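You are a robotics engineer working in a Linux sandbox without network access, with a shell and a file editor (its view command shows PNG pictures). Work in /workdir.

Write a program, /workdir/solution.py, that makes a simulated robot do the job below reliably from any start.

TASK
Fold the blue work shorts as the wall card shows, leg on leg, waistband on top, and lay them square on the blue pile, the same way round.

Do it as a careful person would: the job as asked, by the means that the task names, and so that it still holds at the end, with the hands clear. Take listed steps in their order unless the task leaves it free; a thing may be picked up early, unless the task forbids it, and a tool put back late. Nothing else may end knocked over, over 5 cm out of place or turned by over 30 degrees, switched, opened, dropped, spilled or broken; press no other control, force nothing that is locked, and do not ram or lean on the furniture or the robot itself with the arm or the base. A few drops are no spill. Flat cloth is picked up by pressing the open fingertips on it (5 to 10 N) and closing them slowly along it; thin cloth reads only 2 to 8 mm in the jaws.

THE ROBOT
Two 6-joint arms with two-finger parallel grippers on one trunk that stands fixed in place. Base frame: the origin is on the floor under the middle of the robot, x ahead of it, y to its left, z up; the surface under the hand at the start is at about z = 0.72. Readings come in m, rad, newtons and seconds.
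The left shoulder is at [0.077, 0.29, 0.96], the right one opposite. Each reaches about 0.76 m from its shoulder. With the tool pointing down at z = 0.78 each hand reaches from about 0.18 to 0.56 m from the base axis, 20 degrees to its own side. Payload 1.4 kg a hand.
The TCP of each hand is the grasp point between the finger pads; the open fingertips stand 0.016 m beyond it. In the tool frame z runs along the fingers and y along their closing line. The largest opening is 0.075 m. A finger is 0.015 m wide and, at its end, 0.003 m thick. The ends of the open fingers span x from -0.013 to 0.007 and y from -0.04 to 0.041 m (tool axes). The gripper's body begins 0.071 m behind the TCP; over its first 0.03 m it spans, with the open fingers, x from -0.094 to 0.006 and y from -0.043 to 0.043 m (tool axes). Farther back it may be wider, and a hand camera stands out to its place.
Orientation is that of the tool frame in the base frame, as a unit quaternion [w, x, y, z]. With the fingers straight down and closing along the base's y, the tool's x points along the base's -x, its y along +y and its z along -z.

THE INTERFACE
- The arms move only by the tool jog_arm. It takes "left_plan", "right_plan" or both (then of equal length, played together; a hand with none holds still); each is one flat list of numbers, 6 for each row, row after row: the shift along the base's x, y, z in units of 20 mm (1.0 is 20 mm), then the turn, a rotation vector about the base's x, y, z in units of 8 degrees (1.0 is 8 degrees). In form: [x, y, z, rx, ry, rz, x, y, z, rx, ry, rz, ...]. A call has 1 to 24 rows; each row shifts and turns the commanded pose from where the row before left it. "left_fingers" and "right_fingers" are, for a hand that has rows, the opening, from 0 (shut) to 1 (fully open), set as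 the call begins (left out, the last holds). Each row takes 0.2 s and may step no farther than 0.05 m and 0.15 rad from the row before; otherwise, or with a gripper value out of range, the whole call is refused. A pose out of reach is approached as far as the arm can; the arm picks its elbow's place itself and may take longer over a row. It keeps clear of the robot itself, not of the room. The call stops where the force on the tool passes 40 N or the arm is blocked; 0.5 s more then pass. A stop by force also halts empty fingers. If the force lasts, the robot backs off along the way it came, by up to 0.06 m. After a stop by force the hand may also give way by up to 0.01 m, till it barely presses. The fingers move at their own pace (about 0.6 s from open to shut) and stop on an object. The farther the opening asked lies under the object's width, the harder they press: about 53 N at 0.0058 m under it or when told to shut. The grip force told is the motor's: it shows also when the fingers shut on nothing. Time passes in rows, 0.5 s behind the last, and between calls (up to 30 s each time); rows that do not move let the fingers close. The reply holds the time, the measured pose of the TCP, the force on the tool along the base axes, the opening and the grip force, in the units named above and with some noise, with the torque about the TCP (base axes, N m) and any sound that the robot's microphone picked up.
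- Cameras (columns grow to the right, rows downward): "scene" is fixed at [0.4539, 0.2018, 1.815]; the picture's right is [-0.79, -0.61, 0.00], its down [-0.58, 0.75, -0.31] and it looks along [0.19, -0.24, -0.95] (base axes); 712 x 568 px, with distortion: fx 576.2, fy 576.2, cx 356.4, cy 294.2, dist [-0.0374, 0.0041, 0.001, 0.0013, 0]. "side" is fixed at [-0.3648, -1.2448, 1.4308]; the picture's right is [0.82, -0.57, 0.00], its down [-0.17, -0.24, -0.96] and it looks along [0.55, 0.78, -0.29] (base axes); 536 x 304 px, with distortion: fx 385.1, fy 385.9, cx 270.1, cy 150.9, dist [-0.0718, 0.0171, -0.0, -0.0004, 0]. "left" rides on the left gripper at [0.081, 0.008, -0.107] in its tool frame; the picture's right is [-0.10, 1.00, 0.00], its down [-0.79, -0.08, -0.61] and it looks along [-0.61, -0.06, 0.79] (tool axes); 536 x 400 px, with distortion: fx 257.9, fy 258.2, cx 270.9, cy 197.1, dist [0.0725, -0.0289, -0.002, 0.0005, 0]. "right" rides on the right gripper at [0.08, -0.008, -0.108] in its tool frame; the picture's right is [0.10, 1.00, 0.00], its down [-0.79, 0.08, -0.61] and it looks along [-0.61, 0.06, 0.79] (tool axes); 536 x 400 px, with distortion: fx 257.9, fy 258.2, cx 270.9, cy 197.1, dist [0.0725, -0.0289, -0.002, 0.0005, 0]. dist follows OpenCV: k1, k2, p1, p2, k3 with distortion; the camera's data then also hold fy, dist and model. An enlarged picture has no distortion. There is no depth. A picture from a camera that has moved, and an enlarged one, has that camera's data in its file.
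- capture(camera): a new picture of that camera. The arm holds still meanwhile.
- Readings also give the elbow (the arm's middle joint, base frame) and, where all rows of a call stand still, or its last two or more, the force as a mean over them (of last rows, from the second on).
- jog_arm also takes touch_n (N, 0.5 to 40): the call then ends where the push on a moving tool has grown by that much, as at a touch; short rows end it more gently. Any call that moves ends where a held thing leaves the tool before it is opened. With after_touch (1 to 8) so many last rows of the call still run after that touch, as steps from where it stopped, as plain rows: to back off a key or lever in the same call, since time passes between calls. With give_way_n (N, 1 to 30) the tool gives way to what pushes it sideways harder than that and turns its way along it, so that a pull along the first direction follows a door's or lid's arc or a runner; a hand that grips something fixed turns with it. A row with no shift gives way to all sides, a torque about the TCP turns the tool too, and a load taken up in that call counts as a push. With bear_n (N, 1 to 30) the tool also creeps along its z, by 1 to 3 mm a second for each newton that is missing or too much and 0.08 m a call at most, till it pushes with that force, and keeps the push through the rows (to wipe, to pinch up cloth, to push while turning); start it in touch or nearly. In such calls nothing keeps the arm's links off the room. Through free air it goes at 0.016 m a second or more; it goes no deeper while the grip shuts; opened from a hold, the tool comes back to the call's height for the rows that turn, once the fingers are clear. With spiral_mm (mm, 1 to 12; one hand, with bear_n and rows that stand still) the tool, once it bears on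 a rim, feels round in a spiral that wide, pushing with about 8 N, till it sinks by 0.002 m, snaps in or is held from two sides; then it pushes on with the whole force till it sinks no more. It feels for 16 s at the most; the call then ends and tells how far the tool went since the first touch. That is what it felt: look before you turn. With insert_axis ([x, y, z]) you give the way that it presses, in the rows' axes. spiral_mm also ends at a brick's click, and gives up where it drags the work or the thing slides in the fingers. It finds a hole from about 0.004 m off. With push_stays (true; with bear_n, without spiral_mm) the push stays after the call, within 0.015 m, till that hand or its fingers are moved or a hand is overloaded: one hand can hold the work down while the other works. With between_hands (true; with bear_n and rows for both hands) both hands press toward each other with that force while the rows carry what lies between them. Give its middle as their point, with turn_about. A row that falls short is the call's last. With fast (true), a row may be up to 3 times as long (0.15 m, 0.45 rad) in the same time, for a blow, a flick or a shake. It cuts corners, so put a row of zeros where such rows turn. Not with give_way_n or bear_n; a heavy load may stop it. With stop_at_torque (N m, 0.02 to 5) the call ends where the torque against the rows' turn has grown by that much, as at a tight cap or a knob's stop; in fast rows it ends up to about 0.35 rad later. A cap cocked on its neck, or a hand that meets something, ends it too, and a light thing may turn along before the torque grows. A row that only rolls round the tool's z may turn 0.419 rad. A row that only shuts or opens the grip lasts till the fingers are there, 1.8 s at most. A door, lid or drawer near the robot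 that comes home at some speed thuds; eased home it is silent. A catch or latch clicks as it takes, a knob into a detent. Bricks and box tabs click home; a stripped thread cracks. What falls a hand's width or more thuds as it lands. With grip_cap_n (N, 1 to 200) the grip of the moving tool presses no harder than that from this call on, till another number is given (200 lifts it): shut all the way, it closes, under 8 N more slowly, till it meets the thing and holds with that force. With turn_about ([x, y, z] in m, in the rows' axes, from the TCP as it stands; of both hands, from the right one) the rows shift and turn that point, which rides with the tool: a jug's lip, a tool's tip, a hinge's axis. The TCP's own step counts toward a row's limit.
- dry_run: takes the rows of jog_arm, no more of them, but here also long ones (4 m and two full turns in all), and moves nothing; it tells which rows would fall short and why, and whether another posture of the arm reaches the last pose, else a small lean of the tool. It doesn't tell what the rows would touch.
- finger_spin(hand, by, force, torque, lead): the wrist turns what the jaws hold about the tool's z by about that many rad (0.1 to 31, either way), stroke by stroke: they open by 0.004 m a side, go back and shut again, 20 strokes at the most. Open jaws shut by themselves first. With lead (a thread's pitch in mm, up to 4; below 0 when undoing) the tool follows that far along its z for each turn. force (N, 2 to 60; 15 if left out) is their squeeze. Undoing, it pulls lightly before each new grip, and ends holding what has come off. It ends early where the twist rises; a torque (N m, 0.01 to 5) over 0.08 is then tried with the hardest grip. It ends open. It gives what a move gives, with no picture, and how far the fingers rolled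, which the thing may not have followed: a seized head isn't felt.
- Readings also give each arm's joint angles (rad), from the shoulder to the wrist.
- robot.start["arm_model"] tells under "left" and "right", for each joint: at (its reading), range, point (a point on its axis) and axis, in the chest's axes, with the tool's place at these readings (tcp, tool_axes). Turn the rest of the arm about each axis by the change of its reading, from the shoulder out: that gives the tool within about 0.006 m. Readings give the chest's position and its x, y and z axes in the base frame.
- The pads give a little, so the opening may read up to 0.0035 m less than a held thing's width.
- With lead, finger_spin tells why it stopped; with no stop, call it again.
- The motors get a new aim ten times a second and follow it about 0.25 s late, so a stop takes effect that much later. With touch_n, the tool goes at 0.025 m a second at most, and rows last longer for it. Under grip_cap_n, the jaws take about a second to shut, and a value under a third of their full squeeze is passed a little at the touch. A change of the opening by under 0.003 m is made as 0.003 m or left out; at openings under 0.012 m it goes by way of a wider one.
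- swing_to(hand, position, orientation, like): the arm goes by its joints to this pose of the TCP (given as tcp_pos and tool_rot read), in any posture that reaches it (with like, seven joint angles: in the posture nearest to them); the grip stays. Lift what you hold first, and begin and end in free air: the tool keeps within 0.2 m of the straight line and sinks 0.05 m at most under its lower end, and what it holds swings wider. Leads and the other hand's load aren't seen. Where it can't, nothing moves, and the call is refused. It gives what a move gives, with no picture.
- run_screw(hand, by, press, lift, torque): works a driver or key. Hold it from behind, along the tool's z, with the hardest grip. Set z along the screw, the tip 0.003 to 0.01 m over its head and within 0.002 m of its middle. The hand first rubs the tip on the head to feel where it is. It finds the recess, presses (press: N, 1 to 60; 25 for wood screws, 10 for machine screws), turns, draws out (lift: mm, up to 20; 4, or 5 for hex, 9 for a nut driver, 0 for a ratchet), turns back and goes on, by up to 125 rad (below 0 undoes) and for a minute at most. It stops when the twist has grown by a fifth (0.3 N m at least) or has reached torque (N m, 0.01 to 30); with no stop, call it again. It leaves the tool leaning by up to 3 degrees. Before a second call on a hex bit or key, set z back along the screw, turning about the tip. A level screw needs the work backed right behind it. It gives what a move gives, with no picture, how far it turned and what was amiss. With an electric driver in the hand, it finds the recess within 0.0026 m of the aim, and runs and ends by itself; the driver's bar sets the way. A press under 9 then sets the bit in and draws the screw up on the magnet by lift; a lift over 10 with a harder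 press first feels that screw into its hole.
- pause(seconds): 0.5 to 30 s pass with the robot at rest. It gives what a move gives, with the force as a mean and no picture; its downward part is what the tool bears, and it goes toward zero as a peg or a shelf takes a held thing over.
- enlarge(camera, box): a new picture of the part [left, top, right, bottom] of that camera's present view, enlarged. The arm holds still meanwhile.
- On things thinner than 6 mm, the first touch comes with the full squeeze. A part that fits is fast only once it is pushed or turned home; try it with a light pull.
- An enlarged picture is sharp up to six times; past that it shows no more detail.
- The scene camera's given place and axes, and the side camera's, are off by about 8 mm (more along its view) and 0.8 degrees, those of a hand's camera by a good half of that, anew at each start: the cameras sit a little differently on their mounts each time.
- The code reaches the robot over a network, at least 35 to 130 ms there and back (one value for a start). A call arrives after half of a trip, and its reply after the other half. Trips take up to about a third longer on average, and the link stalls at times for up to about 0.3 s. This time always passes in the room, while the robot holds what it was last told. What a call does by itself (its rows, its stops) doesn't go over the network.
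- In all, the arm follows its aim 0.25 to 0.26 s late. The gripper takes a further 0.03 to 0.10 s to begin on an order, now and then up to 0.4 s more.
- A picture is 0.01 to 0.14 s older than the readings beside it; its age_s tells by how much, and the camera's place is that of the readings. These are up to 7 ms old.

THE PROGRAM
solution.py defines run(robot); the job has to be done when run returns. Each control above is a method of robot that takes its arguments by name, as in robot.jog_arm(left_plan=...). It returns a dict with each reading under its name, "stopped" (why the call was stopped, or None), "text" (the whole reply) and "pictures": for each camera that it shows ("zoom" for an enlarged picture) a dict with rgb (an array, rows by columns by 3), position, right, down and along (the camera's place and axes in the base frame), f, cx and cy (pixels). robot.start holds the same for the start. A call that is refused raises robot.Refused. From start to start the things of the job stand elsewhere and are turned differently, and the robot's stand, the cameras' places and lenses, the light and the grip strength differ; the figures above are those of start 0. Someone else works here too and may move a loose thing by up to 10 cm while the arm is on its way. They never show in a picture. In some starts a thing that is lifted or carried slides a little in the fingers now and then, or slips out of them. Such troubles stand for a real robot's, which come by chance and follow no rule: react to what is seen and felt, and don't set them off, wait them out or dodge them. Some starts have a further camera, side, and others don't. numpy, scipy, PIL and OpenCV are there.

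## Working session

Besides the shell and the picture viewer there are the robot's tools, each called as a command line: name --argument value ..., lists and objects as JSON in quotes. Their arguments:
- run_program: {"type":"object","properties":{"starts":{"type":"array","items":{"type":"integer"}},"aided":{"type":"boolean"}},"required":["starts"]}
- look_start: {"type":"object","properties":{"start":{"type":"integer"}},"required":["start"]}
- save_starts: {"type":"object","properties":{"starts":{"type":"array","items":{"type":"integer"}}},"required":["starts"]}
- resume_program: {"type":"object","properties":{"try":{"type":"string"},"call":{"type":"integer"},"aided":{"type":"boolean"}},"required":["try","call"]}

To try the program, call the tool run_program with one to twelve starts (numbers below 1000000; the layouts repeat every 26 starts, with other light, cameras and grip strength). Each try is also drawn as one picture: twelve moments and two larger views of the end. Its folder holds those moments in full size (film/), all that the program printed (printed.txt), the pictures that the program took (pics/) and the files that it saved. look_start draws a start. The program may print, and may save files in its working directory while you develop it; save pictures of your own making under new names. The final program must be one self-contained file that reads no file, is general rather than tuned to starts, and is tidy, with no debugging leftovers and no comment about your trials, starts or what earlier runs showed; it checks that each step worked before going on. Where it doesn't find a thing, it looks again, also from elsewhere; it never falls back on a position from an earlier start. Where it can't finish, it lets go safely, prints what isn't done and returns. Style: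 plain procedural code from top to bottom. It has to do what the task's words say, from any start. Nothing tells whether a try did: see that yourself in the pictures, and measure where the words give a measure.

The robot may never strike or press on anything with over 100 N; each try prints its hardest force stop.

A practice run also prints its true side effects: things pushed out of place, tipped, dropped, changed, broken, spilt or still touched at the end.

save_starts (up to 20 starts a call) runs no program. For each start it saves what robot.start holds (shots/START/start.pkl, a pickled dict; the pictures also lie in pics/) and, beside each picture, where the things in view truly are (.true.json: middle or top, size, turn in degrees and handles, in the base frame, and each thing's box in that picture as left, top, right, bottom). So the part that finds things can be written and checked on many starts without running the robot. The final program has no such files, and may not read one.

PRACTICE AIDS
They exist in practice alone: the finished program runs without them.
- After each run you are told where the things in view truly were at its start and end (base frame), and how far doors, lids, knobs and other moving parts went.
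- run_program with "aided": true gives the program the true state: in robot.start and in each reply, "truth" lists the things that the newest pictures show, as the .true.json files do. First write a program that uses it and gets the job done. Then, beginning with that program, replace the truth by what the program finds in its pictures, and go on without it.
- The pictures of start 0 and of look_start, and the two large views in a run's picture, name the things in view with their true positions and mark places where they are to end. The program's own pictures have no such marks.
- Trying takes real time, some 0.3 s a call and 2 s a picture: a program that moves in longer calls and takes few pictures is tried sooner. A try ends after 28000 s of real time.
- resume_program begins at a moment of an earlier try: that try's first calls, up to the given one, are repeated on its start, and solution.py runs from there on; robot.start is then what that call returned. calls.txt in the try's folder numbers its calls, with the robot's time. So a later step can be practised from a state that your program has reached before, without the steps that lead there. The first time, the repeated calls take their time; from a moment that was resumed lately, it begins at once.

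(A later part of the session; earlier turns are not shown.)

```bash
cd /workdir && ls && wc -l src/*.py solution.py && cat src/c_steps.py
```

```text
dev
out
pics
runs
shots
solution.py
src
start0
  240 src/a_base.py
  196 src/b_see.py
  406 src/c_steps.py
  946 solution.py
 1788 total
# ---------------------------------------------------------------- small actions

def look(cameras=('scene',) + HANDS):
    state['views'] = [see(camera) for camera in cameras]
    return state['views']


def overview():
    """Poses high over the table's near edge from which the hands' cameras see the work."""
    return {hand: pose((0.255, 0.26 * side), 0.33, -30 * side, (20, -25 * side)) for hand, side in SIDE.items()}


def watch_pose(pile):
    """Where the right hand's camera sees the pile and the table before it."""
    return pose((0.38, min(0.08, pile[1] - 0.48)), 0.31, 75, (28, 65))


def stand_back():
    """Take the open hands up, back along the table and then out to the overview."""
    up = {hand: (np.r_[tips[:2], max(tips[2], TABLE + 0.12)], tool) for hand, (tips, tool) in aimed(HANDS).items()}
    back = {hand: (np.r_[0.32, (2 * up[hand][0][1] + tips[1]) / 3, TABLE + 0.26], tool) for hand, (tips, tool) in overview().items()}
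    move([up, back, overview()], fingers=1)
    take_stock(HANDS)


def find(name, shape, guess, shift=0.12, turn=16, part=None):
    """Locate a thing in the last pictures; failing that, look again from elsewhere and search more widely."""
    place = locate(state['views'], shape, guess, shift, turn, part)
    if place is None:
        stand_back()
        views = look()
        move([{hand: pose((0.3, 0.2 * side), 0.29, -80 * side, (18, 0)) for hand, side in SIDE.items()}])
        state['views'] = views + look(HANDS)
        place = locate(state['views'], shape, guess, shift + 0.1, turn + 10, part)
        if place is None:
            raise Trouble(name + ' could not be found')
        stand_back()
    return place


def hover(poses, fingers):
    """Bring the hands over these poses, from above."""
    if not move([raised(poses, 0.14), raised(poses, 0.07)], fingers=fingers):
        raise Trouble('the hands did not get over the cloth')


def approach(places, find_again, poses_at, fingers):
    """Hover over the cloth and look again, until it is seen to lie where the hands are.  Gives its places."""
    for _ in range(4):
        hover(poses_at(places), fingers)
        look()
        places = find_again(places)
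        if all(np.linalg.norm(tips + 0.07 * UP - state['aim'][hand][0]) < 0.025 for hand, (tips, _) in poses_at(places).items()):
            return places
    raise Trouble('the shorts do not lie still')


def press(poses, force):
    """Set the fingertips on the cloth and bear on it."""
    take_stock(poses)
    move([raised(poses, 0.03), raised(poses, 0.003)], step=0.014)
    move([aimed(poses)] * 7, bear_n=force)


def lift(hands):
    """Go straight up from bearing on the cloth."""
    move([raised(aimed(hands), 0.08)], step=0.025)
    take_stock(hands)


def holding(hands, thickness):
    return all(width(hand) > thickness for hand in hands)


def pinch(places, find_again, poses_at, opening, force, thickness):
    """Press open fingertips on the cloth and close them along it, until each hand holds enough.  Gives its places."""
    for attempt in range(3):
        places = approach(places, find_again, poses_at, opening)
        press(poses_at(places), force + 2 * attempt)
        move([aimed(HANDS)] * 2, fingers=0, grip_cap_n=50, bear_n=force + 2 * attempt)
        if holding(HANDS, thickness):
            return places
        move([aimed(HANDS)] * 2, fingers=opening)
        lift(HANDS)
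    raise Trouble('the cloth could not be pinched up')


def slide(way):
    """Press shut fingers on the cloth at the first poses, take it along through the others, stand back and look.

    Friction holds the soft arms back, so each stage aims ahead by what the last one lacked.
    """
    press(way[0], 3)
    lead = {hand: 0.003 * UP for hand in way[0]}
    for poses in way[1:]:
        if not move([shifted(poses, lead)], step=0.025, bear_n=1):
            break
        for hand in lead:
            lead[hand][:2] = np.clip(lead[hand][:2] + 0.7 * (poses[hand][0] - where(hand)[0])[:2], -0.06, 0.06)
    move([{hand: (np.r_[where(hand)[0][:2], tips[2]], tool) for hand, (tips, tool) in aimed(lead).items()}])
    lift(lead)
    stand_back()
    look()


def let_go():
    """Set down whatever the hands hold and take them clear."""
    take_stock(HANDS)
    low = {hand: (np.r_[tips[:2], min(tips[2], TABLE + 0.06)], tool) for hand, (tips, tool) in aimed(HANDS).items()
           if 0.001 < width(hand) < 0.015}
    if low:
        move([low], step=0.02)
        move([aimed(low)], fingers=0.6)
    stand_back()


# ---------------------------------------------------------------- the steps

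# Parts of the spread shorts: (u from, u to, v from, v to).
BODY = (0.22, 0.6, -0.4, 0.12)
INNER_LEG = (-0.1, 0.175, 0.0, 0.22)
LEFT_CORNERS = {'left': (0.37, 0.6, 0.07, 0.4), 'right': (-0.1, 0.16, 0.2, 0.4)}
RIGHT_ENDS = {'left': (0.3, 0.6, -0.4, -0.05), 'right': (-0.1, 0.16, -0.4, -0.15)}
RIGHT_HALF = (-0.1, 0.6, -0.4, -0.08)
# The first fold: where the hands pinch the left half, and where they lay it on the right one.
GRIPS = {'left': np.array([0.451, 0.190]), 'right': np.array([0.035, 0.3075])}
LANDINGS = {'left': np.array([0.451, -0.182]), 'right': np.array([0.030, -0.297])}
RIDGE = np.array([0.203, -0.140])       # the middle of the second fold
# The folded shorts: where the left hand holds them, where their drag acts, and the part that stays down.
HITCH = np.array([-0.095, 0.120])
DRAG_CENTRE = np.array([-0.035, -0.022])
TRAILING_PART = (-0.11, 0.2, -0.2, 0.13)
UNFURLING = np.array([-0.019, 0.014])   # how far the raised corner reaches out again as it is lowered


def find_pile(guess):
    """Look for the pile with both hands' cameras, from further places if need be."""
    for aside in (0, 0.08, -0.08):
        y = min(guess[1] + aside, state['home'][1] + 0.62)
        move([{'left': pose((0.26, y - 0.1), 0.31, 35, (18, 30)), 'right': watch_pose(guess)}])
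        views = look()
        move([{'left': pose((0.29, y - 0.15), 0.31, 80, (20, 25))}])
        views = views + look(['left'])
        pile = locate(views, PILE, guess, 0.2, 30)
        if pile is not None:
            return pile, views
    raise Trouble('the pile could not be found')


def survey():
    """Find the shorts and the pile, and calibrate arms and cameras on their edges."""
    for _ in range(3):
        state['errors'] = {camera: np.zeros(12) for camera in state['errors']}
        take_stock(HANDS)
        views = look(HANDS)
        move([overview()], fingers=1)
        views = views + look()
        shorts = search([views[2]], SPREAD, np.array([0.24, 0.0, 0.0]), 0.25, 24)
        for u, v, height, yaw, lean in ((0.08, 0.24, 0.29, -90, 18), (0.2, 0.18, 0.24, -90, 25),
                                        (0.22, 0.18, 0.09, -90, 15), (0.09, 0.20, 0.13, 0, 0)):
            move([{hand: pose(np.clip(on_table(shorts, (u, v * side)), (0.3, -0.34), (0.47, 0.34)), height, yaw * side, (lean, 0))
                   for hand, side in SIDE.items()}])
            views = views + look(HANDS)
        (state['home'],), _ = adjust(views, [(SPREAD, shorts)], (8, 3))
        pile, more = find_pile(np.r_[on_table(state['home'], (0.2, 0.55)), state['home'][2]])
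        (state['home'], state['pile']), fits = adjust(views + more, [(SPREAD, state['home']), (PILE, pile)], (2, 0.7))
        stand_back()
        if np.mean(fits) > 0.5:
            return
    raise Trouble('the shorts are not to be seen spread flat')


def turn_shorts():
    """Give the spread shorts a quarter turn, so that their left side lies toward the robot."""
    home = state['home']
    goal = on_table(home, CROTCH)
    goal += np.clip((0.47, -0.04) - goal, (-0.02, -0.03), (0.07, 0.02))
    grips = {'left': (0.37, 0.18), 'right': (0.15, -0.205)}

    def poses_at(shorts, s=0):
        crotch = on_table(shorts, CROTCH)
        spot = crotch + (goal - crotch) * s ** 3 + (0, 0.035 * np.sin(np.pi * s))
        place = placed(CROTCH, spot, shorts[2] + (home[2] + 90 - shorts[2]) * s)
        return {hand: pose(on_table(place, grips[hand]), 0, yaw) for hand, yaw in (('left', 55 * s - 115), ('right', 90 * s))}

    shorts = approach(home, lambda old: find('the shorts', SPREAD, old), poses_at, 0)
    slide([poses_at(shorts, s) for s in np.linspace(0, 1, 13)])
    return find('the turned shorts', SPREAD, placed(CROTCH, goal, home[2] + 88), part=BODY)


def bring_leg(body):
    """Draw the left leg, which lags in the turn, into line, and push its corner in to where a hand can pinch it."""
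    nearest = max(0.235, state['home'][0])
    crotch = on_table(body, CROTCH)
    leg = find('the left leg', SPREAD, placed(CROTCH, crotch, body[2] - 25), 0.04, 34, INNER_LEG)
    if leg[2] < body[2] - 6:
        grip = next(((0.04, v) for v in np.arange(0.22, 0.08, -0.01) if on_table(leg, (0.04, v))[0] > nearest + 0.01), (0.04, 0.08))
        root = on_table(leg, CROTCH)
        way = [{'left': pose(on_table(body, (0.41, 0.08)), 0, -70),
                'right': pose(on_table(placed(CROTCH, root + (crotch - root) * s, leg[2] + (body[2] - leg[2]) * s), grip), 0, 88)}
               for s in np.linspace(0, 1, 6)]
        hover(way[0], 0)
        slide(way)
        leg = find('the left leg', SPREAD, body, 0.05, 14, INNER_LEG)
    for _ in range(3):
        push = nearest - on_table(leg, HEM_CORNER)[0]
        if push < 0.01:
            break
        grip = next(((0.05, v) for v in np.arange(0.27, 0.1, -0.01) if on_table(leg, (0.05, v))[0] > nearest - 0.015), (0.05, 0.1))
        spot, shift = on_table(leg, grip), (0.85 * push + 0.02) * np.array([1, 0.1])
        way = [{'right': pose(spot + shift * s, 0, 88, (6, 180))} for s in np.linspace(0, 1, 5)]
        hover(way[0], 0)
        slide(way)
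        leg = find('the corner of the left leg', SPREAD, placed(grip, spot + shift, leg[2] + 8), 0.06, 24, LEFT_CORNERS['right'])
    return {'left': body, 'right': leg}


def fold_leg_on_leg(corners):
    """Take the left side by waistband and hem, draw the shorts near, and lay the left half on the right."""
    def find_again(old):
        return {hand: find('a corner of the left side', SPREAD, old[hand], 0.06, 14, LEFT_CORNERS[hand]) for hand in HANDS}

    def poses_at(places):
        waist, hem = (on_table(places[hand], GRIPS[hand]) for hand in HANDS)
        return {'left': pose(waist, 0, places['left'][2] - 180),
                'right': pose(hem, 0, np.clip(places['right'][2], 80, 90 + 300 * max(0, hem[0] - 0.235)))}

    def held(x_left, z_left, lean_left, x_right, z_right, lean_right):
        span = np.linalg.norm(GRIPS['left'] - GRIPS['right']) - 0.004
        y = waist[1] - np.sqrt(span ** 2 - (z_left - z_right) ** 2 - (x_left - x_right) ** 2)
        return {'left': pose((x_left, waist[1]), z_left, -90, (lean_left, 0)),
                'right': pose((x_right, y), z_right, 90, (lean_right, 0))}

    def over(share, z_left, z_right, lean_left, lean_right):
        spots = {hand: on_table(ends[hand], LANDINGS[hand] * (1, share)) for hand in HANDS}
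        return {'left': pose(spots['left'], z_left, ends['left'][2] - 180, (lean_left, 0)),
                'right': pose(spots['right'], z_right, ends['right'][2], (lean_right, 0))}

    def update_ends(shift, turn):
        for hand in HANDS:
            seen = locate(state['views'], SPREAD, ends[hand], shift, turn, RIGHT_ENDS[hand])
            ends[hand] = ends[hand] if seen is None else seen

    pinch(corners, find_again, poses_at, 0.6, 7, 0.0013)
    waist, hem = (state['aim'][hand][0] for hand in HANDS)
    back = max(0.225, state['home'][0] - 0.06)
    move([held(waist[0] + 0.01, 0.04, -10, hem[0] + 0.015, 0.05, -10), held(waist[0], 0.10, -20, hem[0] + 0.01, 0.18, -15)], step=0.03)
    take_stock(HANDS)
    move([held(back + 0.06, 0.16, -10, back + 0.01, 0.27, 5), held(back + 0.05, 0.22, 0, back, 0.35, 15)], step=0.03)
    if not holding(HANDS, 0.001):
        raise Trouble('the left side slipped out of the fingers')
    lower = locate(look(), SPREAD, placed(CROTCH, np.array([back + 0.1, waist[1] - 0.26]), 96), part=RIGHT_HALF)
    if lower is None:
        raise Trouble('the right half could not be found')
    ends = {hand: lower for hand in HANDS}
    update_ends(0.05, 14)
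    move([over(0, 0.17, 0.29, -10, 10), over(0.5, 0.11, 0.18, -20, 10), over(0.85, 0.05, 0.065, -25, 0)], step=0.03)
    look()
    update_ends(0.03, 6)
    take_stock(HANDS)
    move([over(1, 0.016, 0.016, -25, 0)], step=0.015)
    move([shifted(aimed(HANDS), dict.fromkeys(HANDS, (0.005, 0, 0)))], fingers=0.25)
    move([shifted(aimed(HANDS), dict.fromkeys(HANDS, (0.015, 0, 0.05)))], step=0.015)
    stand_back()
    look()
    strip = find_strip(lower)
    if sticks_out(beside(state['views'], PILE, state['pile']), STRIP, strip) > 0.05:
        raise Trouble('the legs do not lie on each other')
    return strip


def find_strip(guess, turn=16):
    return find('the shorts folded leg on leg', STRIP, guess, turn=turn)


def turn_strip(strip):
    """Turn the folded shorts back, so that their hems lie toward the robot again."""
    pile = state['pile']
    goal = np.array([np.clip(state['home'][0] + 0.18, 0.43, 0.46), min(0.06, pile[1] - 0.35)])
    grips = {'left': ((0.35, -0.05), -50), 'right': ((0.07, -0.23), 38)}

    def poses_at(strip, s=0):
        start, heading = on_table(strip, RIDGE), strip[2] + (-17 - strip[2]) * s
        spot = start + (goal - start) * s
        if s > 0:               # keep the waistband's corner off the pile
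            spot[1] = min(spot[1], pile[1] - 0.485 + 0.003 * max(0, 50 - heading))
        place = placed(RIDGE, spot, heading)
        return {hand: pose(on_table(place, grip), 0, 0.8 * heading + yaw, (12 * s, -90 * SIDE[hand]))
                for hand, (grip, yaw) in grips.items()}

    for _ in range(3):
        strip = approach(strip, find_strip, poses_at, 0)
        slide([poses_at(strip, s) for s in np.linspace(0, 1, 15)])
        strip = find_strip(placed(RIDGE, goal, -12), 40)
        if strip[2] < 0:
            return strip
    raise Trouble('the folded shorts do not turn')


def on_ridge(middle, heading, height, lean):
    """Both hands on the line of the second fold, their fingers closing across it."""
    return {hand: pose(middle + spin(heading) @ (0, 0.105 * SIDE[hand]), height, heading + 90, (tilt, heading + 90), (lean, heading))
            for hand, tilt in (('left', -5), ('right', 20))}


def fold_in_half(strip):
    """Lift the shorts by the line of the fold and lay them down with the legs under the waistband.

    The left hand keeps hold of its corner.  Gives the heading in which they lie.
    """
    def along(s, height, lean):
        return on_ridge(end + spin(heading) @ (s, 0), heading, height, lean)

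    state['pile'] = find_pile(state['pile'])[0]
    stand_back()
    strip = pinch(strip, find_strip, lambda place: on_ridge(on_table(place, RIDGE), place[2], 0, 0), 1, 9, 0.005)
    middle, heading = on_table(strip, RIDGE), max(state['pile'][2], -4) - 23
    end = np.clip(on_table(state['pile'], (-0.04, -0.35)), (0.38, -0.1), (0.40, 0.25)) - spin(heading) @ (0, 0.105)
    move([on_ridge(middle + (0.01, 0), strip[2], 0.10, 8)], step=0.035)
    take_stock(HANDS)
    move([on_ridge(middle + (0.04, 0), (strip[2] + heading) / 2, 0.21, 30), along(0.24, 0.32, 52), along(0.31, 0.32, 60)], step=0.035)
    if not holding(HANDS, 0.004):
        raise Trouble('the fold slipped out of the fingers')
    move([along(0.32, 0.29, 60), along(0.26, 0.255, 55), along(0.235, 0.21, 50), along(0.15, 0.16, 40),
          along(0.07, 0.09, 35), along(0, 0.04, 30)], step=0.025)
    move([aimed(['right'])], fingers=0.6)
    move([{'right': along(-0.02, 0.06, 20)['right']}, {'right': along(-0.02, 0.14, 5)['right']},
          {'right': pose(end + (0, -0.2), 0.28, 70, (20, 60))}, {'right': watch_pose(state['pile'])}])
    return heading


def trail(path, heading, hitch):
    """The headings that the folded shorts take as their corner is drawn along a path toward the pile.

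    They swing round like a trailer: faster while they are all on the table.
    """
    headings = [heading]
    for spot, step in zip(path, np.diff(path, axis=0)):
        free = np.interp(spot[1], (-0.17, -0.09), (1, 0))
        slant = np.radians(direction(step) - headings[-1] - direction(hitch - DRAG_CENTRE) - 12 * free)
        headings.append(headings[-1] + np.degrees(np.linalg.norm(step) / (0.23 - 0.075 * free) * np.sin(slant)))
    return headings


def tow_path(start, heading, hitch):
    """The curve to the pile's corner after which the shorts lie square, in the pile's own frame."""
    s = np.linspace(0, 1, int(np.linalg.norm(hitch - start) / 0.025) + 2)[:, None]
    paths = [(1 - s) ** 2 * start + 2 * s * (1 - s) * (bend, 0.085) + s ** 2 * (hitch + UNFURLING)
             for bend in np.arange(-0.06, 0.24, 0.005)]
    return min(paths, key=lambda path: abs(trail(path, heading, hitch)[-1]))


def lay_on_pile(heading):
    """Draw the folded shorts by their raised corner onto the pile, looking twice on the way, and let go."""
    def towing(spot, heading, height, lean, tilt):
        yaw = pile[2] + heading
        return {'left': pose(on_table(pile, spot), height, yaw + 90, (tilt, yaw + 90), (lean, yaw))}

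    pile, hitch = state['pile'], HITCH
    heading -= pile[2]
    take_stock(['left'])
    look()
    for halt in (-0.11, -0.01, None):
        path = tow_path(in_own(pile, where('left')[0][:2]), heading, hitch)
        headings = trail(path, heading, hitch)
        to_go = np.linalg.norm(path - path[-1], axis=1)
        count = len(path) if halt is None else max(2, np.sum(path[:, 1] < halt))
        move([towing(path[k], headings[k], np.interp(to_go[k], (0, 0.11), (0.06, 0.085)), 19 + 22 * to_go[k],
                     np.interp(to_go[k], (0.11, 0.26, 0.5), (38, 20, -5))) for k in range(1, count)], step=0.03)
        if not holding(['left'], 0.004):
            raise Trouble('the folded shorts slipped out of the fingers')
        if halt is not None:
            heading, spot = headings[count - 1], where('left')[0][:2]
            views = beside(look()[::2], PILE, pile)
            packet = locate(views, PACKET, placed(hitch, spot, pile[2] + heading), 0.04, 16, TRAILING_PART)
            if packet is not None:
                heading, hitch = packet[2] - pile[2], 0.2 * hitch + 0.8 * in_own(packet, spot)
    take_stock(['left'])
    move([towing(path[-1], 0, 0.05, 20, 38)])
    look()
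    move([aimed(['left'])], fingers=0.6)
    move([towing(path[-1] + (-0.015, -0.025), 0, 0.10, 10, 33), towing(path[-1] + (0, -0.12), 0, 0.2, 0, 15),
          {'left': pose((0.26, pile[1] - 0.1), 0.31, 35, (18, 30))}])
    if sticks_out(look(), FULL_PILE, pile) > 0.025:
        raise Trouble('the shorts stick out over the pile')


def run(robot):
    begin(robot)
    to_do = ['folding leg on leg', 'folding in half', 'laying square on the pile']
    try:
        survey()
        strip = fold_leg_on_leg(bring_leg(turn_shorts()))
        to_do.pop(0)
        heading = fold_in_half(turn_strip(strip))
        to_do.pop(0)
        lay_on_pile(heading)
        print('The shorts lie folded on the pile.')
    except (Trouble, robot.Refused) as trouble:
        print(f'Not done: {", ".join(to_do)}; {trouble}.')
        let_go()


def begin(robot):
    state.update(robot=robot, reply=robot.start, model=robot.start['arm_model'], chest=np.array(robot.start['chest position']),
                 errors=dict.fromkeys(('scene',) + HANDS), blue={}, aim={}, command={})
```

```bash
cd /workdir && cat src/a_base.py && cat src/b_see.py
```

```text
"""Fold the work shorts leg on leg, then in half, and lay them square on the pile.

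Lengths are metres and angles degrees (joints: radians), in the base frame.
A hand pose is (fingertips, rotation).  A place on the table is (x, y, heading).
"""
import cv2
import numpy as np
from scipy.optimize import least_squares
from scipy.spatial.transform import Rotation

TABLE = 0.72
HANDS = ('left', 'right')
SIDE = {'left': 1, 'right': -1}
JOINTS = [0, 1, 3, 4, 5, 6]     # the entries of the joint readings that move
FINGERTIP = 0.016               # from the TCP to the fingertips
UP = np.array([0.0, 0.0, 1.0])

# The cut of the shorts: u from the hems to the waistband, v from the middle seam to the left.
LEFT_CUT = np.array([(0.189, 0), (0.183, 0.009), (0.165, 0.0175), (0, 0.035), (0, 0.3185), (0.17, 0.302),
                     (0.192, 0.286), (0.225, 0.284), (0.30, 0.266), (0.37, 0.238), (0.44, 0.198), (0.479, 0.197)])
RIGHT_CUT = LEFT_CUT * (1, -1)
CROTCH, HEM_CORNER, WAIST_CORNER = LEFT_CUT[0], LEFT_CUT[4], LEFT_CUT[-1]
SPREAD_CUT = np.vstack([LEFT_CUT, RIGHT_CUT[:0:-1]])
STRIP_CUT = np.vstack([(0.189, -0.009), (0.17, -0.023), (0, -0.039), RIGHT_CUT[4:], (0.479, -0.005)])
# Folded pairs about their middle, the waistband toward +u: the upper and the lower one of the pile.
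FOLDED_CUT = np.array([(0.135, 0.152), (0.131, -0.040), (0.087, -0.043), (0.062, -0.059), (0.061, -0.137),
                       (-0.11, -0.130), (-0.137, -0.119), (-0.129, 0.157)])
LOWER_CUT = np.array([(0.125, 0.150), (0.125, -0.039), (0.087, -0.040), (0.06, -0.056), (0.053, -0.151),
                      (-0.05, -0.145), (-0.11, -0.134), (-0.146, -0.110), (-0.133, 0.155)])
# The shorts as they come out of the second fold.
PACKET_CUT = np.array([(0.143, 0.160), (0.141, 0.09), (0.147, -0.046), (0.09, -0.051), (0.061, -0.068), (0.059, -0.148),
                       (0.02, -0.152), (-0.05, -0.146), (-0.12, -0.128), (-0.137, -0.115), (-0.13, 0.16)])
# A shape is a list of layers: (outline, height over the table).
SPREAD = [(SPREAD_CUT, 0.002), (SPREAD_CUT, 0.008)]
STRIP = [(STRIP_CUT, 0.003), (STRIP_CUT, 0.013)]
PACKET = [(PACKET_CUT, 0.006), (PACKET_CUT, 0.016)]
PILE = [(FOLDED_CUT, 0.030), (LOWER_CUT, 0.008)]
FULL_PILE = PILE + [(PACKET_CUT, 0.036), (PACKET_CUT, 0.052)]

state = {}


class Trouble(Exception):
    """A step can't be done."""


# ---------------------------------------------------------------- geometry

def turned(vector):
    return Rotation.from_rotvec(vector).as_matrix()


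def spin(angle):
    c, s = np.cos(np.radians(angle)), np.sin(np.radians(angle))
    return np.array([[c, -s], [s, c]])


def direction(vector):
    return np.degrees(np.arctan2(vector[1], vector[0]))


def wrap(angle):
    return (angle + 180) % 360 - 180


def on_table(place, points):
    """Points of a thing that lies at this place, in the base frame."""
    return np.asarray(points) @ spin(place[2]).T + place[:2]


def in_own(place, points):
    return (np.asarray(points) - place[:2]) @ spin(place[2])


def placed(point, spot, heading):
    """The place of a thing that has its own point at this spot."""
    return np.r_[spot - spin(heading) @ point, heading]


def outside(outline, points):
    """How far each point lies outside an outline (below 0: inside)."""
    sides = np.roll(outline, -1, 0) - outline
    d = points[:, None] - outline
    along = np.clip((d * sides).sum(2) / (sides * sides).sum(1), 0, 1)
    distance = np.sqrt(((d - along[..., None] * sides) ** 2).sum(2).min(1))
    spans = (d[..., 1] < 0) != (d[..., 1] < sides[:, 1])
    before = (d[..., 0] * sides[:, 1] - d[..., 1] * sides[:, 0]) * np.sign(sides[:, 1]) < 0
    return np.where((spans & before).sum(1) % 2, -distance, distance)


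def rim(outline):
    """Points a centimetre apart along an outline, and the outward normals there."""
    points, normals = [], []
    for a, b in zip(outline, np.roll(outline, -1, 0)):
        length = np.linalg.norm(b - a)
        n = max(1, round(length / 0.01))
        points += [a + (b - a) * (k + 0.5) / n for k in range(n)]
        normals += [spin(90) @ (b - a) / length] * n
    points, normals = np.array(points), np.array(normals)
    return points, normals * np.sign(outside(outline, points + 0.001 * normals))[:, None]


# ---------------------------------------------------------------- the arms

def forward(hand, q):
    """The TCP and the tool's rotation at these joint angles, with each joint's point and axis."""
    model = state['model'][hand]
    rotation, shift, points, axes = np.eye(3), state['chest'], [], []
    for angle, j in zip(q, JOINTS):
        point, axis = np.array(model['point'][j]), np.array(model['axis'][j])
        points.append(rotation @ point + shift)
        axes.append(rotation @ axis)
        step = cv2.Rodrigues(axis / np.linalg.norm(axis) * (angle - model['at'][j]))[0]
        shift, rotation = shift + rotation @ (point - step @ point), rotation @ step
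    return rotation @ model['tcp'] + shift, rotation @ np.transpose(model['tool_axes']), np.array(points), np.array(axes)


def inverse(hand, tips, tool, q):
    """The joint readings near q that bring a hand to a true pose, and whether the arm takes them with ease."""
    for _ in range(15):
        tcp, rotation, points, axes = forward(hand, q + state['errors'][hand][:6])
        error = np.r_[tips - FINGERTIP * tool[:, 2] - tcp, 0.2 * Rotation.from_matrix(tool @ rotation.T).as_rotvec()]
        if np.linalg.norm(error) < 0.001:
            break
        slope = np.vstack([np.cross(axes, tcp - points).T, 0.2 * axes.T])
        change = slope.T @ np.linalg.solve(slope @ slope.T + 1e-4 * np.eye(6), error)
        q = q + change * min(1, 0.4 / np.abs(change).max())
        q[2] = max(q[2], 0.5)
    low, high = np.array(state['model'][hand]['range'])[JOINTS].T
    low[2] = 0.65               # a straighter elbow is weak
    return q, np.linalg.norm(error) < 0.002 and (q > low + 0.06).all() and (q < high - 0.06).all()


def misreading(hand, q, offsets):
    """The rotation and shift that take a pose as read at q to where it truly is."""
    read_at, read_tool = forward(hand, q)[:2]
    true_at, true_tool = forward(hand, q + offsets)[:2]
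    rotation = true_tool @ read_tool.T
    return rotation, true_at - rotation @ read_at


def joints(hand):
    return np.array(state['reply'][hand + '_joint angles'])[JOINTS]


def as_read(hand):
    w, x, y, z = state['reply'][hand + '_tool_rot']
    return np.array(state['reply'][hand + '_tcp_pos']), Rotation.from_quat([x, y, z, w]).as_matrix()


def where(hand):
    """The true pose of a hand."""
    tcp, tool = as_read(hand)
    rotation, shift = misreading(hand, joints(hand), state['errors'][hand][:6])
    return rotation @ (tcp + FINGERTIP * tool[:, 2]) + shift, rotation @ tool


def take_stock(hands):
    """Count the next move from where the hands are, so that it makes up for their trailing."""
    for hand in hands:
        state['aim'][hand], state['command'][hand] = where(hand), as_read(hand)


def leant(tool, angle, heading):
    """Swing the fingers toward a heading."""
    return turned(np.radians(angle) * np.r_[spin(heading) @ (0, -1), 0]) @ tool


def pose(spot, height, yaw, *leans):
    """A hand pose over a spot, with any number of leans (angle, heading)."""
    tool = turned(np.radians(yaw) * UP) @ np.diag([-1.0, 1.0, -1.0])
    for angle, heading in leans:
        tool = leant(tool, angle, heading)
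    return np.r_[spot, TABLE + height], tool


def within_reach(hand, tips, tool):
    """The pose with the fingers swung away from the shoulder by as much as the arm needs to reach it."""
    outward = direction(tips[:2] - state['model'][hand]['point'][0][:2])
    for angle in range(0, 70, 3):
        if inverse(hand, tips, leant(tool, angle, outward), joints(hand))[1]:
            return tips, leant(tool, angle, outward)
    return tips, tool


def raised(poses, height):
    return {hand: (tips + height * UP, tool) for hand, (tips, tool) in poses.items()}


def shifted(poses, shifts):
    return {hand: (tips + shifts[hand], tool) for hand, (tips, tool) in poses.items()}


def aimed(hands):
    return {hand: state['aim'][hand] for hand in hands}


def width(hand):
    return state['reply'][hand + '_width']


def move(way, step=0.045, fingers=None, **options):
    """Take the hands through a list of {hand: pose}; tell whether they got to the last one."""
    hands = list(way[0])
    poses = {hand: [state['aim'][hand]] for hand in hands}
    for goal in way:
        start = {hand: poses[hand][-1] for hand in hands}
        goal = {hand: within_reach(hand, *goal[hand]) for hand in hands}
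        shift = {hand: goal[hand][0] - start[hand][0] for hand in hands}
        turn = {hand: Rotation.from_matrix(goal[hand][1] @ start[hand][1].T).as_rotvec() for hand in hands}
        n = int(max(max(np.linalg.norm(shift[hand]) / step, np.linalg.norm(turn[hand]) / 0.125) for hand in hands)) + 1
        for hand in hands:
            poses[hand] += [(start[hand][0] + shift[hand] * k / n, turned(turn[hand] * k / n) @ start[hand][1])
                            for k in range(1, n + 1)]
    for first in range(1, len(poses[hands[0]]), 24):
        plans = dict(options)
        for hand in hands:
            q, offsets, rows = joints(hand), state['errors'][hand][:6], []
            for tips, tool in poses[hand][first:first + 24]:
                q = inverse(hand, tips, tool, q)[0]
                rotation, shift = misreading(hand, q, offsets)
                last_tcp, last_tool = state['command'][hand]
                row_shift = rotation.T @ (tips - FINGERTIP * tool[:, 2] - shift) - last_tcp
                row_turn = Rotation.from_matrix(rotation.T @ tool @ last_tool.T).as_rotvec()
                row_shift *= min(1, 0.049 / (np.linalg.norm(row_shift) + 1e-9))
                row_turn *= min(1, 0.148 / (np.linalg.norm(row_turn) + 1e-9))
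                rows += [*(row_shift / 0.02), *(np.degrees(row_turn) / 8)]
                state['aim'][hand] = tips, tool
                state['command'][hand] = last_tcp + row_shift, turned(row_turn) @ last_tool
            plans[hand + '_plan'] = [float(value) for value in rows]
            if fingers is not None:
                plans[hand + '_fingers'] = fingers
        state['reply'] = state['robot'].jog_arm(**plans)
        short = max(np.linalg.norm(where(hand)[0] - state['aim'][hand][0]) for hand in hands)
        if state['reply']['stopped'] or short > (0.1 if 'bear_n' in options else 0.05):
            take_stock(hands)
            return False
    return True


# ---------------------------------------------------------------- seeing

def blueness(rgb, blur):
    smooth = cv2.GaussianBlur(rgb.astype(np.float32), (0, 0), blur) + 6
    return np.log(smooth[..., 2] / smooth[..., 0]), smooth.mean(2)


def cloth_blueness(rgb):
    """How blue the cloth is to this camera, from a picture that shows cloth and table."""
    blue, light = blueness(rgb, 2)
    pale = np.median(blue[light > np.percentile(light, 80)])
    cloth = (blue > pale + 0.28) & (blue < pale + 0.58)
    return np.median(blue[cloth]) if cloth.mean() > 0.02 else None


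def see(camera):
    """Take a picture.  Its view holds labels (1 cloth, -1 table, 0 other) and rays to the cloth's edges."""
    picture = state['robot'].capture(camera=camera)['pictures'][camera]
    if state['blue'].get(camera) is None:
        state['blue'][camera] = cloth_blueness(picture['rgb'])
    level = state['blue'][camera]
    view = {'camera': camera, 'joints': joints(camera) if camera in HANDS else None,
            'position': np.array(picture['position']),
            'axes': np.transpose([picture['right'], picture['down'], picture['along']]),
            'lens': np.array([[picture['f'], 0, picture['cx']], [0, picture.get('fy', picture['f']), picture['cy']], [0, 0, 1]]),
            'bend': np.array(picture.get('dist', [0] * 5), float),
            'labels': np.zeros(picture['rgb'].shape[:2], np.float32), 'rays': np.zeros((0, 3))}
    if level is None:
        return view
    blue, light = blueness(picture['rgb'], 1.6)
    blue -= level
    cloth = cv2.morphologyEx(((blue > -0.12) & (blue < 0.2)).astype(np.uint8), cv2.MORPH_OPEN, np.ones((3, 3)))
    lit = light > (1.15 * np.median(light[cloth > 0]) if cloth.any() else 0)
    table = cv2.morphologyEx(((blue < -0.34) & (blue > -0.6) & lit).astype(np.uint8), cv2.MORPH_OPEN, np.ones((2, 2)))
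    view['labels'] = cloth.astype(np.float32) - table
    between = (cv2.distanceTransform(1 - cloth, cv2.DIST_L2, 3) < 4) & (cv2.distanceTransform(1 - table, cv2.DIST_L2, 3) < 3.5)
    over = blueness(picture['rgb'], 1)[0] - (level - 0.29)
    edges = []
    for dy, dx in ((0, 1), (1, 0)):
        a, b = over[:over.shape[0] - dy, :over.shape[1] - dx], over[dy:, dx:]
        y, x = np.nonzero((a * b < 0) & between[:a.shape[0], :a.shape[1]])
        share = a[y, x] / (a[y, x] - b[y, x])
        edges.append(np.c_[x + share * dx, y + share * dy])
    edges = np.vstack(edges)
    if len(edges):
        edges = edges[np.unique(edges // 4, axis=0, return_index=True)[1]]
        flat = cv2.undistortPoints(edges[:, None].astype(float), view['lens'], view['bend'])[:, 0]
        rays = np.c_[flat, np.ones(len(flat))]
        view['rays'] = rays[rays @ view['axes'][2] < -0.3 * np.linalg.norm(rays, axis=1)]
    return view


def viewpoint(view, errors):
    """The true position and axes of a view's camera.  Errors: six joint offsets, the mount's turn, its shift."""
    error = errors[view['camera']]
    position, axes = view['position'] + view['axes'] @ error[9:], view['axes'] @ turned(error[6:9])
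    if view['joints'] is None:
        return position, axes
    rotation, shift = misreading(view['camera'], view['joints'], error[:6])
    return rotation @ position + shift, rotation @ axes


def sight_lines(views, errors):
    """Each edge ray as its spot at table height, its run for each metre of height, and that spot's likely error."""
    lines = []
    for view in views:
        position, axes = viewpoint(view, errors)
        rays, height = view['rays'] @ axes.T, position[2] - TABLE
        run = rays[:, :2] / np.minimum(rays[:, 2:], -0.05)
        blur = 0.0015 if view['joints'] is None else 0.005
        lines.append(np.c_[position[:2] - run * height, run, 0.001 + blur * height * (1 + (run ** 2).sum(1))])
    return np.vstack(lines)


def miss(lines, shape, place):
    """How far each sight line passes outside a shape at this place."""
    return np.min([outside(outline, in_own(place, lines[:, :2] + height * lines[:, 2:4])) for outline, height in shape], 0)


def labels_at(views, spots, height):
    """What the views show at these spots: from 1 (cloth) to -1 (table); 0 where they don't tell."""
    total, count = 0, 0
    for view in views:
        position, axes = viewpoint(view, state['errors'])
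        ahead = (np.c_[spots, np.full(len(spots), TABLE + height)] - position) @ axes
        flat = ahead[:, :2] / np.maximum(ahead[:, 2:], 1e-3)
        r2 = (flat ** 2).sum(1, keepdims=True)
        pixels = flat * (1 + view['bend'][0] * r2 + view['bend'][1] * r2 ** 2) @ view['lens'][:2, :2] + view['lens'][:2, 2]
        rows, columns = view['labels'].shape
        shown = (r2[:, 0] < 2) & (pixels >= 0).all(1) & (pixels <= (columns - 1, rows - 1)).all(1)
        x, y = np.where(shown[:, None], pixels, 0).round().astype(int).T
        label = view['labels'][y, x] * shown * (2 if view['joints'] is None else 1)
        total, count = total + label, count + np.abs(label)
    return total / np.maximum(count, 1)


def within(points, part):
    if part is None:
        return np.ones(len(points), bool)
    return (points[:, 0] > part[0]) & (points[:, 0] < part[1]) & (points[:, 1] > part[2]) & (points[:, 1] < part[3])


def search(views, shape, guess, shift, turn, part=None):
    """The place near the guess where most of the outline has cloth inside it and table outside."""
    points, normals = rim(shape[0][0])
    points, normals = points[within(points, part)], normals[within(points, part)]
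    middle = points.mean(0)
    centre, cell = on_table(guess, middle), 0.005
    half = int((np.linalg.norm(points - middle, axis=1).max() + shift + 0.03) / cell) + 2
    grid = np.stack(np.meshgrid(*[np.arange(-half, half + 1)] * 2, indexing='ij'), -1).reshape(-1, 2)
    chart = labels_at(views, centre + cell * grid, np.mean([height for _, height in shape]))
    chart = cv2.GaussianBlur(chart.reshape(2 * half + 1, -1), (0, 0), 1).ravel()
    steps = grid[(np.abs(grid).max(1) <= shift / cell) & (grid % 2 == 0).all(1)]
    stride = np.array([2 * half + 1, 1])
    best = (-np.inf, guess)
    for change in np.arange(-(turn // 2), turn // 2 + 1) * 2.0:
        heading = guess[2] + change
        inner, outer = [(((points - middle + band * normals) @ spin(heading).T / cell).round().astype(int) + half) @ stride
                        for band in (-0.012, 0.012)]
        cells = (steps @ stride)[:, None]
        score = np.clip(np.minimum(chart[cells + inner], -chart[cells + outer]), -0.4, 1).mean(1)
        score -= 0.03 * ((steps * cell / shift) ** 2).sum(1) + 0.03 * (change / turn) ** 2
        if score.max() > best[0]:
            best = score.max(), placed(middle, centre + cell * steps[score.argmax()], heading)
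    return best[1]


def locate(views, shape, guess, shift=0.12, turn=16, part=None):
    """The place of a shape, or of a part (u from, u to, v from, v to) of it; None if the views don't show it."""
    place = search(views, shape, guess, shift, turn, part)
    points, normals = rim(shape[0][0])
    points, normals = points[within(points, part)], normals[within(points, part)]
    middle, height = points.mean(0), np.mean([height for _, height in shape])
    lines = sight_lines(views, state['errors'])
    for band, scale in ((0.02, 3), (0.01, 1)):
        spots = in_own(place, lines[:, :2] + height * lines[:, 2:4])
        near = lines[within(spots, part) & (np.abs(miss(lines, shape, place)) < band)]
        if len(near) < 10:
            return None
        centre, heading = on_table(place, middle), place[2]
        fit = least_squares(lambda x: np.r_[miss(near, shape, placed(middle, centre + x[:2] / 100, heading + x[2])) / near[:, 4], x / 2],
                            np.zeros(3), loss='cauchy', f_scale=scale, diff_step=1e-4)
        place = placed(middle, centre + fit.x[:2] / 100, heading + fit.x[2])
    deep, inner, outer = [labels_at(views, on_table(place, points + band * normals), height) for band in (-0.025, -0.012, 0.012)]
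    agrees, differs = np.mean((inner > 0.3) & (outer < -0.3)), np.mean((deep < -0.3) & (inner < -0.3))
    doubt = np.sqrt(np.diag(np.linalg.inv(fit.jac.T @ fit.jac)))
    state['fit'] = agrees, differs, doubt, len(near)
    return place if agrees > 0.25 and differs < 0.15 and doubt[:2].max() < 0.3 else None


def beside(views, shape, place):
    """The views without the edges that belong to this shape."""
    return [dict(view, rays=view['rays'][miss(sight_lines([view], state['errors']), shape, place) > 0.008]) for view in views]


def sticks_out(views, shape, place):
    """How far the cloth's edges reach beyond a shape, stray points aside."""
    misses = miss(sight_lines(views, state['errors']), shape, place)
    misses = misses[np.abs(misses) < 0.15]
    return np.percentile(misses, 95) if len(misses) else np.inf


def adjust(views, things, scales):
    """Fit the errors of arms and cameras, and the places of the things, to all these views together.

    things is a list of (shape, place).  Gives the new places and, for each view, the share of its edges that fit.
    """
    cameras = sorted({view['camera'] for view in views})
    likely = {camera: np.r_[[0.045] * 6, [0.008] * 3, [0.004] * 3] if camera in HANDS else
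              np.r_[[0] * 6, [0.014] * 3, [0.012] * 3] for camera in cameras}
    thinned = [dict(view, rays=view['rays'][::len(view['rays']) // 150 + 1]) for view in views]

    def unpack(x):
        errors = {camera: x[12 * k:12 * k + 12] * likely[camera] for k, camera in enumerate(cameras)}
        return errors, [place + change * (0.03, 0.03, 3) for (_, place), change in zip(things, x[12 * len(cameras):].reshape(-1, 3))]

    def misses(x, some):
        errors, places = unpack(x)
        lines = sight_lines(some, errors)
        return np.min([miss(lines, shape, place) for (shape, _), place in zip(things, places)], 0) / lines[:, 4]

    def costs(x, scale):
        errors, edges = unpack(x)[0], misses(x, thinned)
        # Joint offsets mostly turn the hand; they leave the TCP within some millimetres of its reading.
        drift = [forward(view['camera'], view['joints'] + errors[view['camera']][:6])[0] - forward(view['camera'], view['joints'])[0]
                 for view in views if view['joints'] is not None]
        return np.r_[0.3 * np.sign(edges) * np.sqrt(np.log1p((edges / scale) ** 2)), x, np.ravel(drift) / 0.004]

    x = np.r_[np.concatenate([state['errors'][camera] / np.maximum(likely[camera], 1e-9) for camera in cameras]), np.zeros(3 * len(things))]
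    for scale in scales:
        x = least_squares(costs, x, args=(scale,), max_nfev=8, ftol=1e-3).x
    errors, places = unpack(x)
    state['errors'].update(errors)
    return places, [np.mean(np.abs(misses(x, [view])) < 1.5) if len(view['rays']) else 0 for view in thinned]
```

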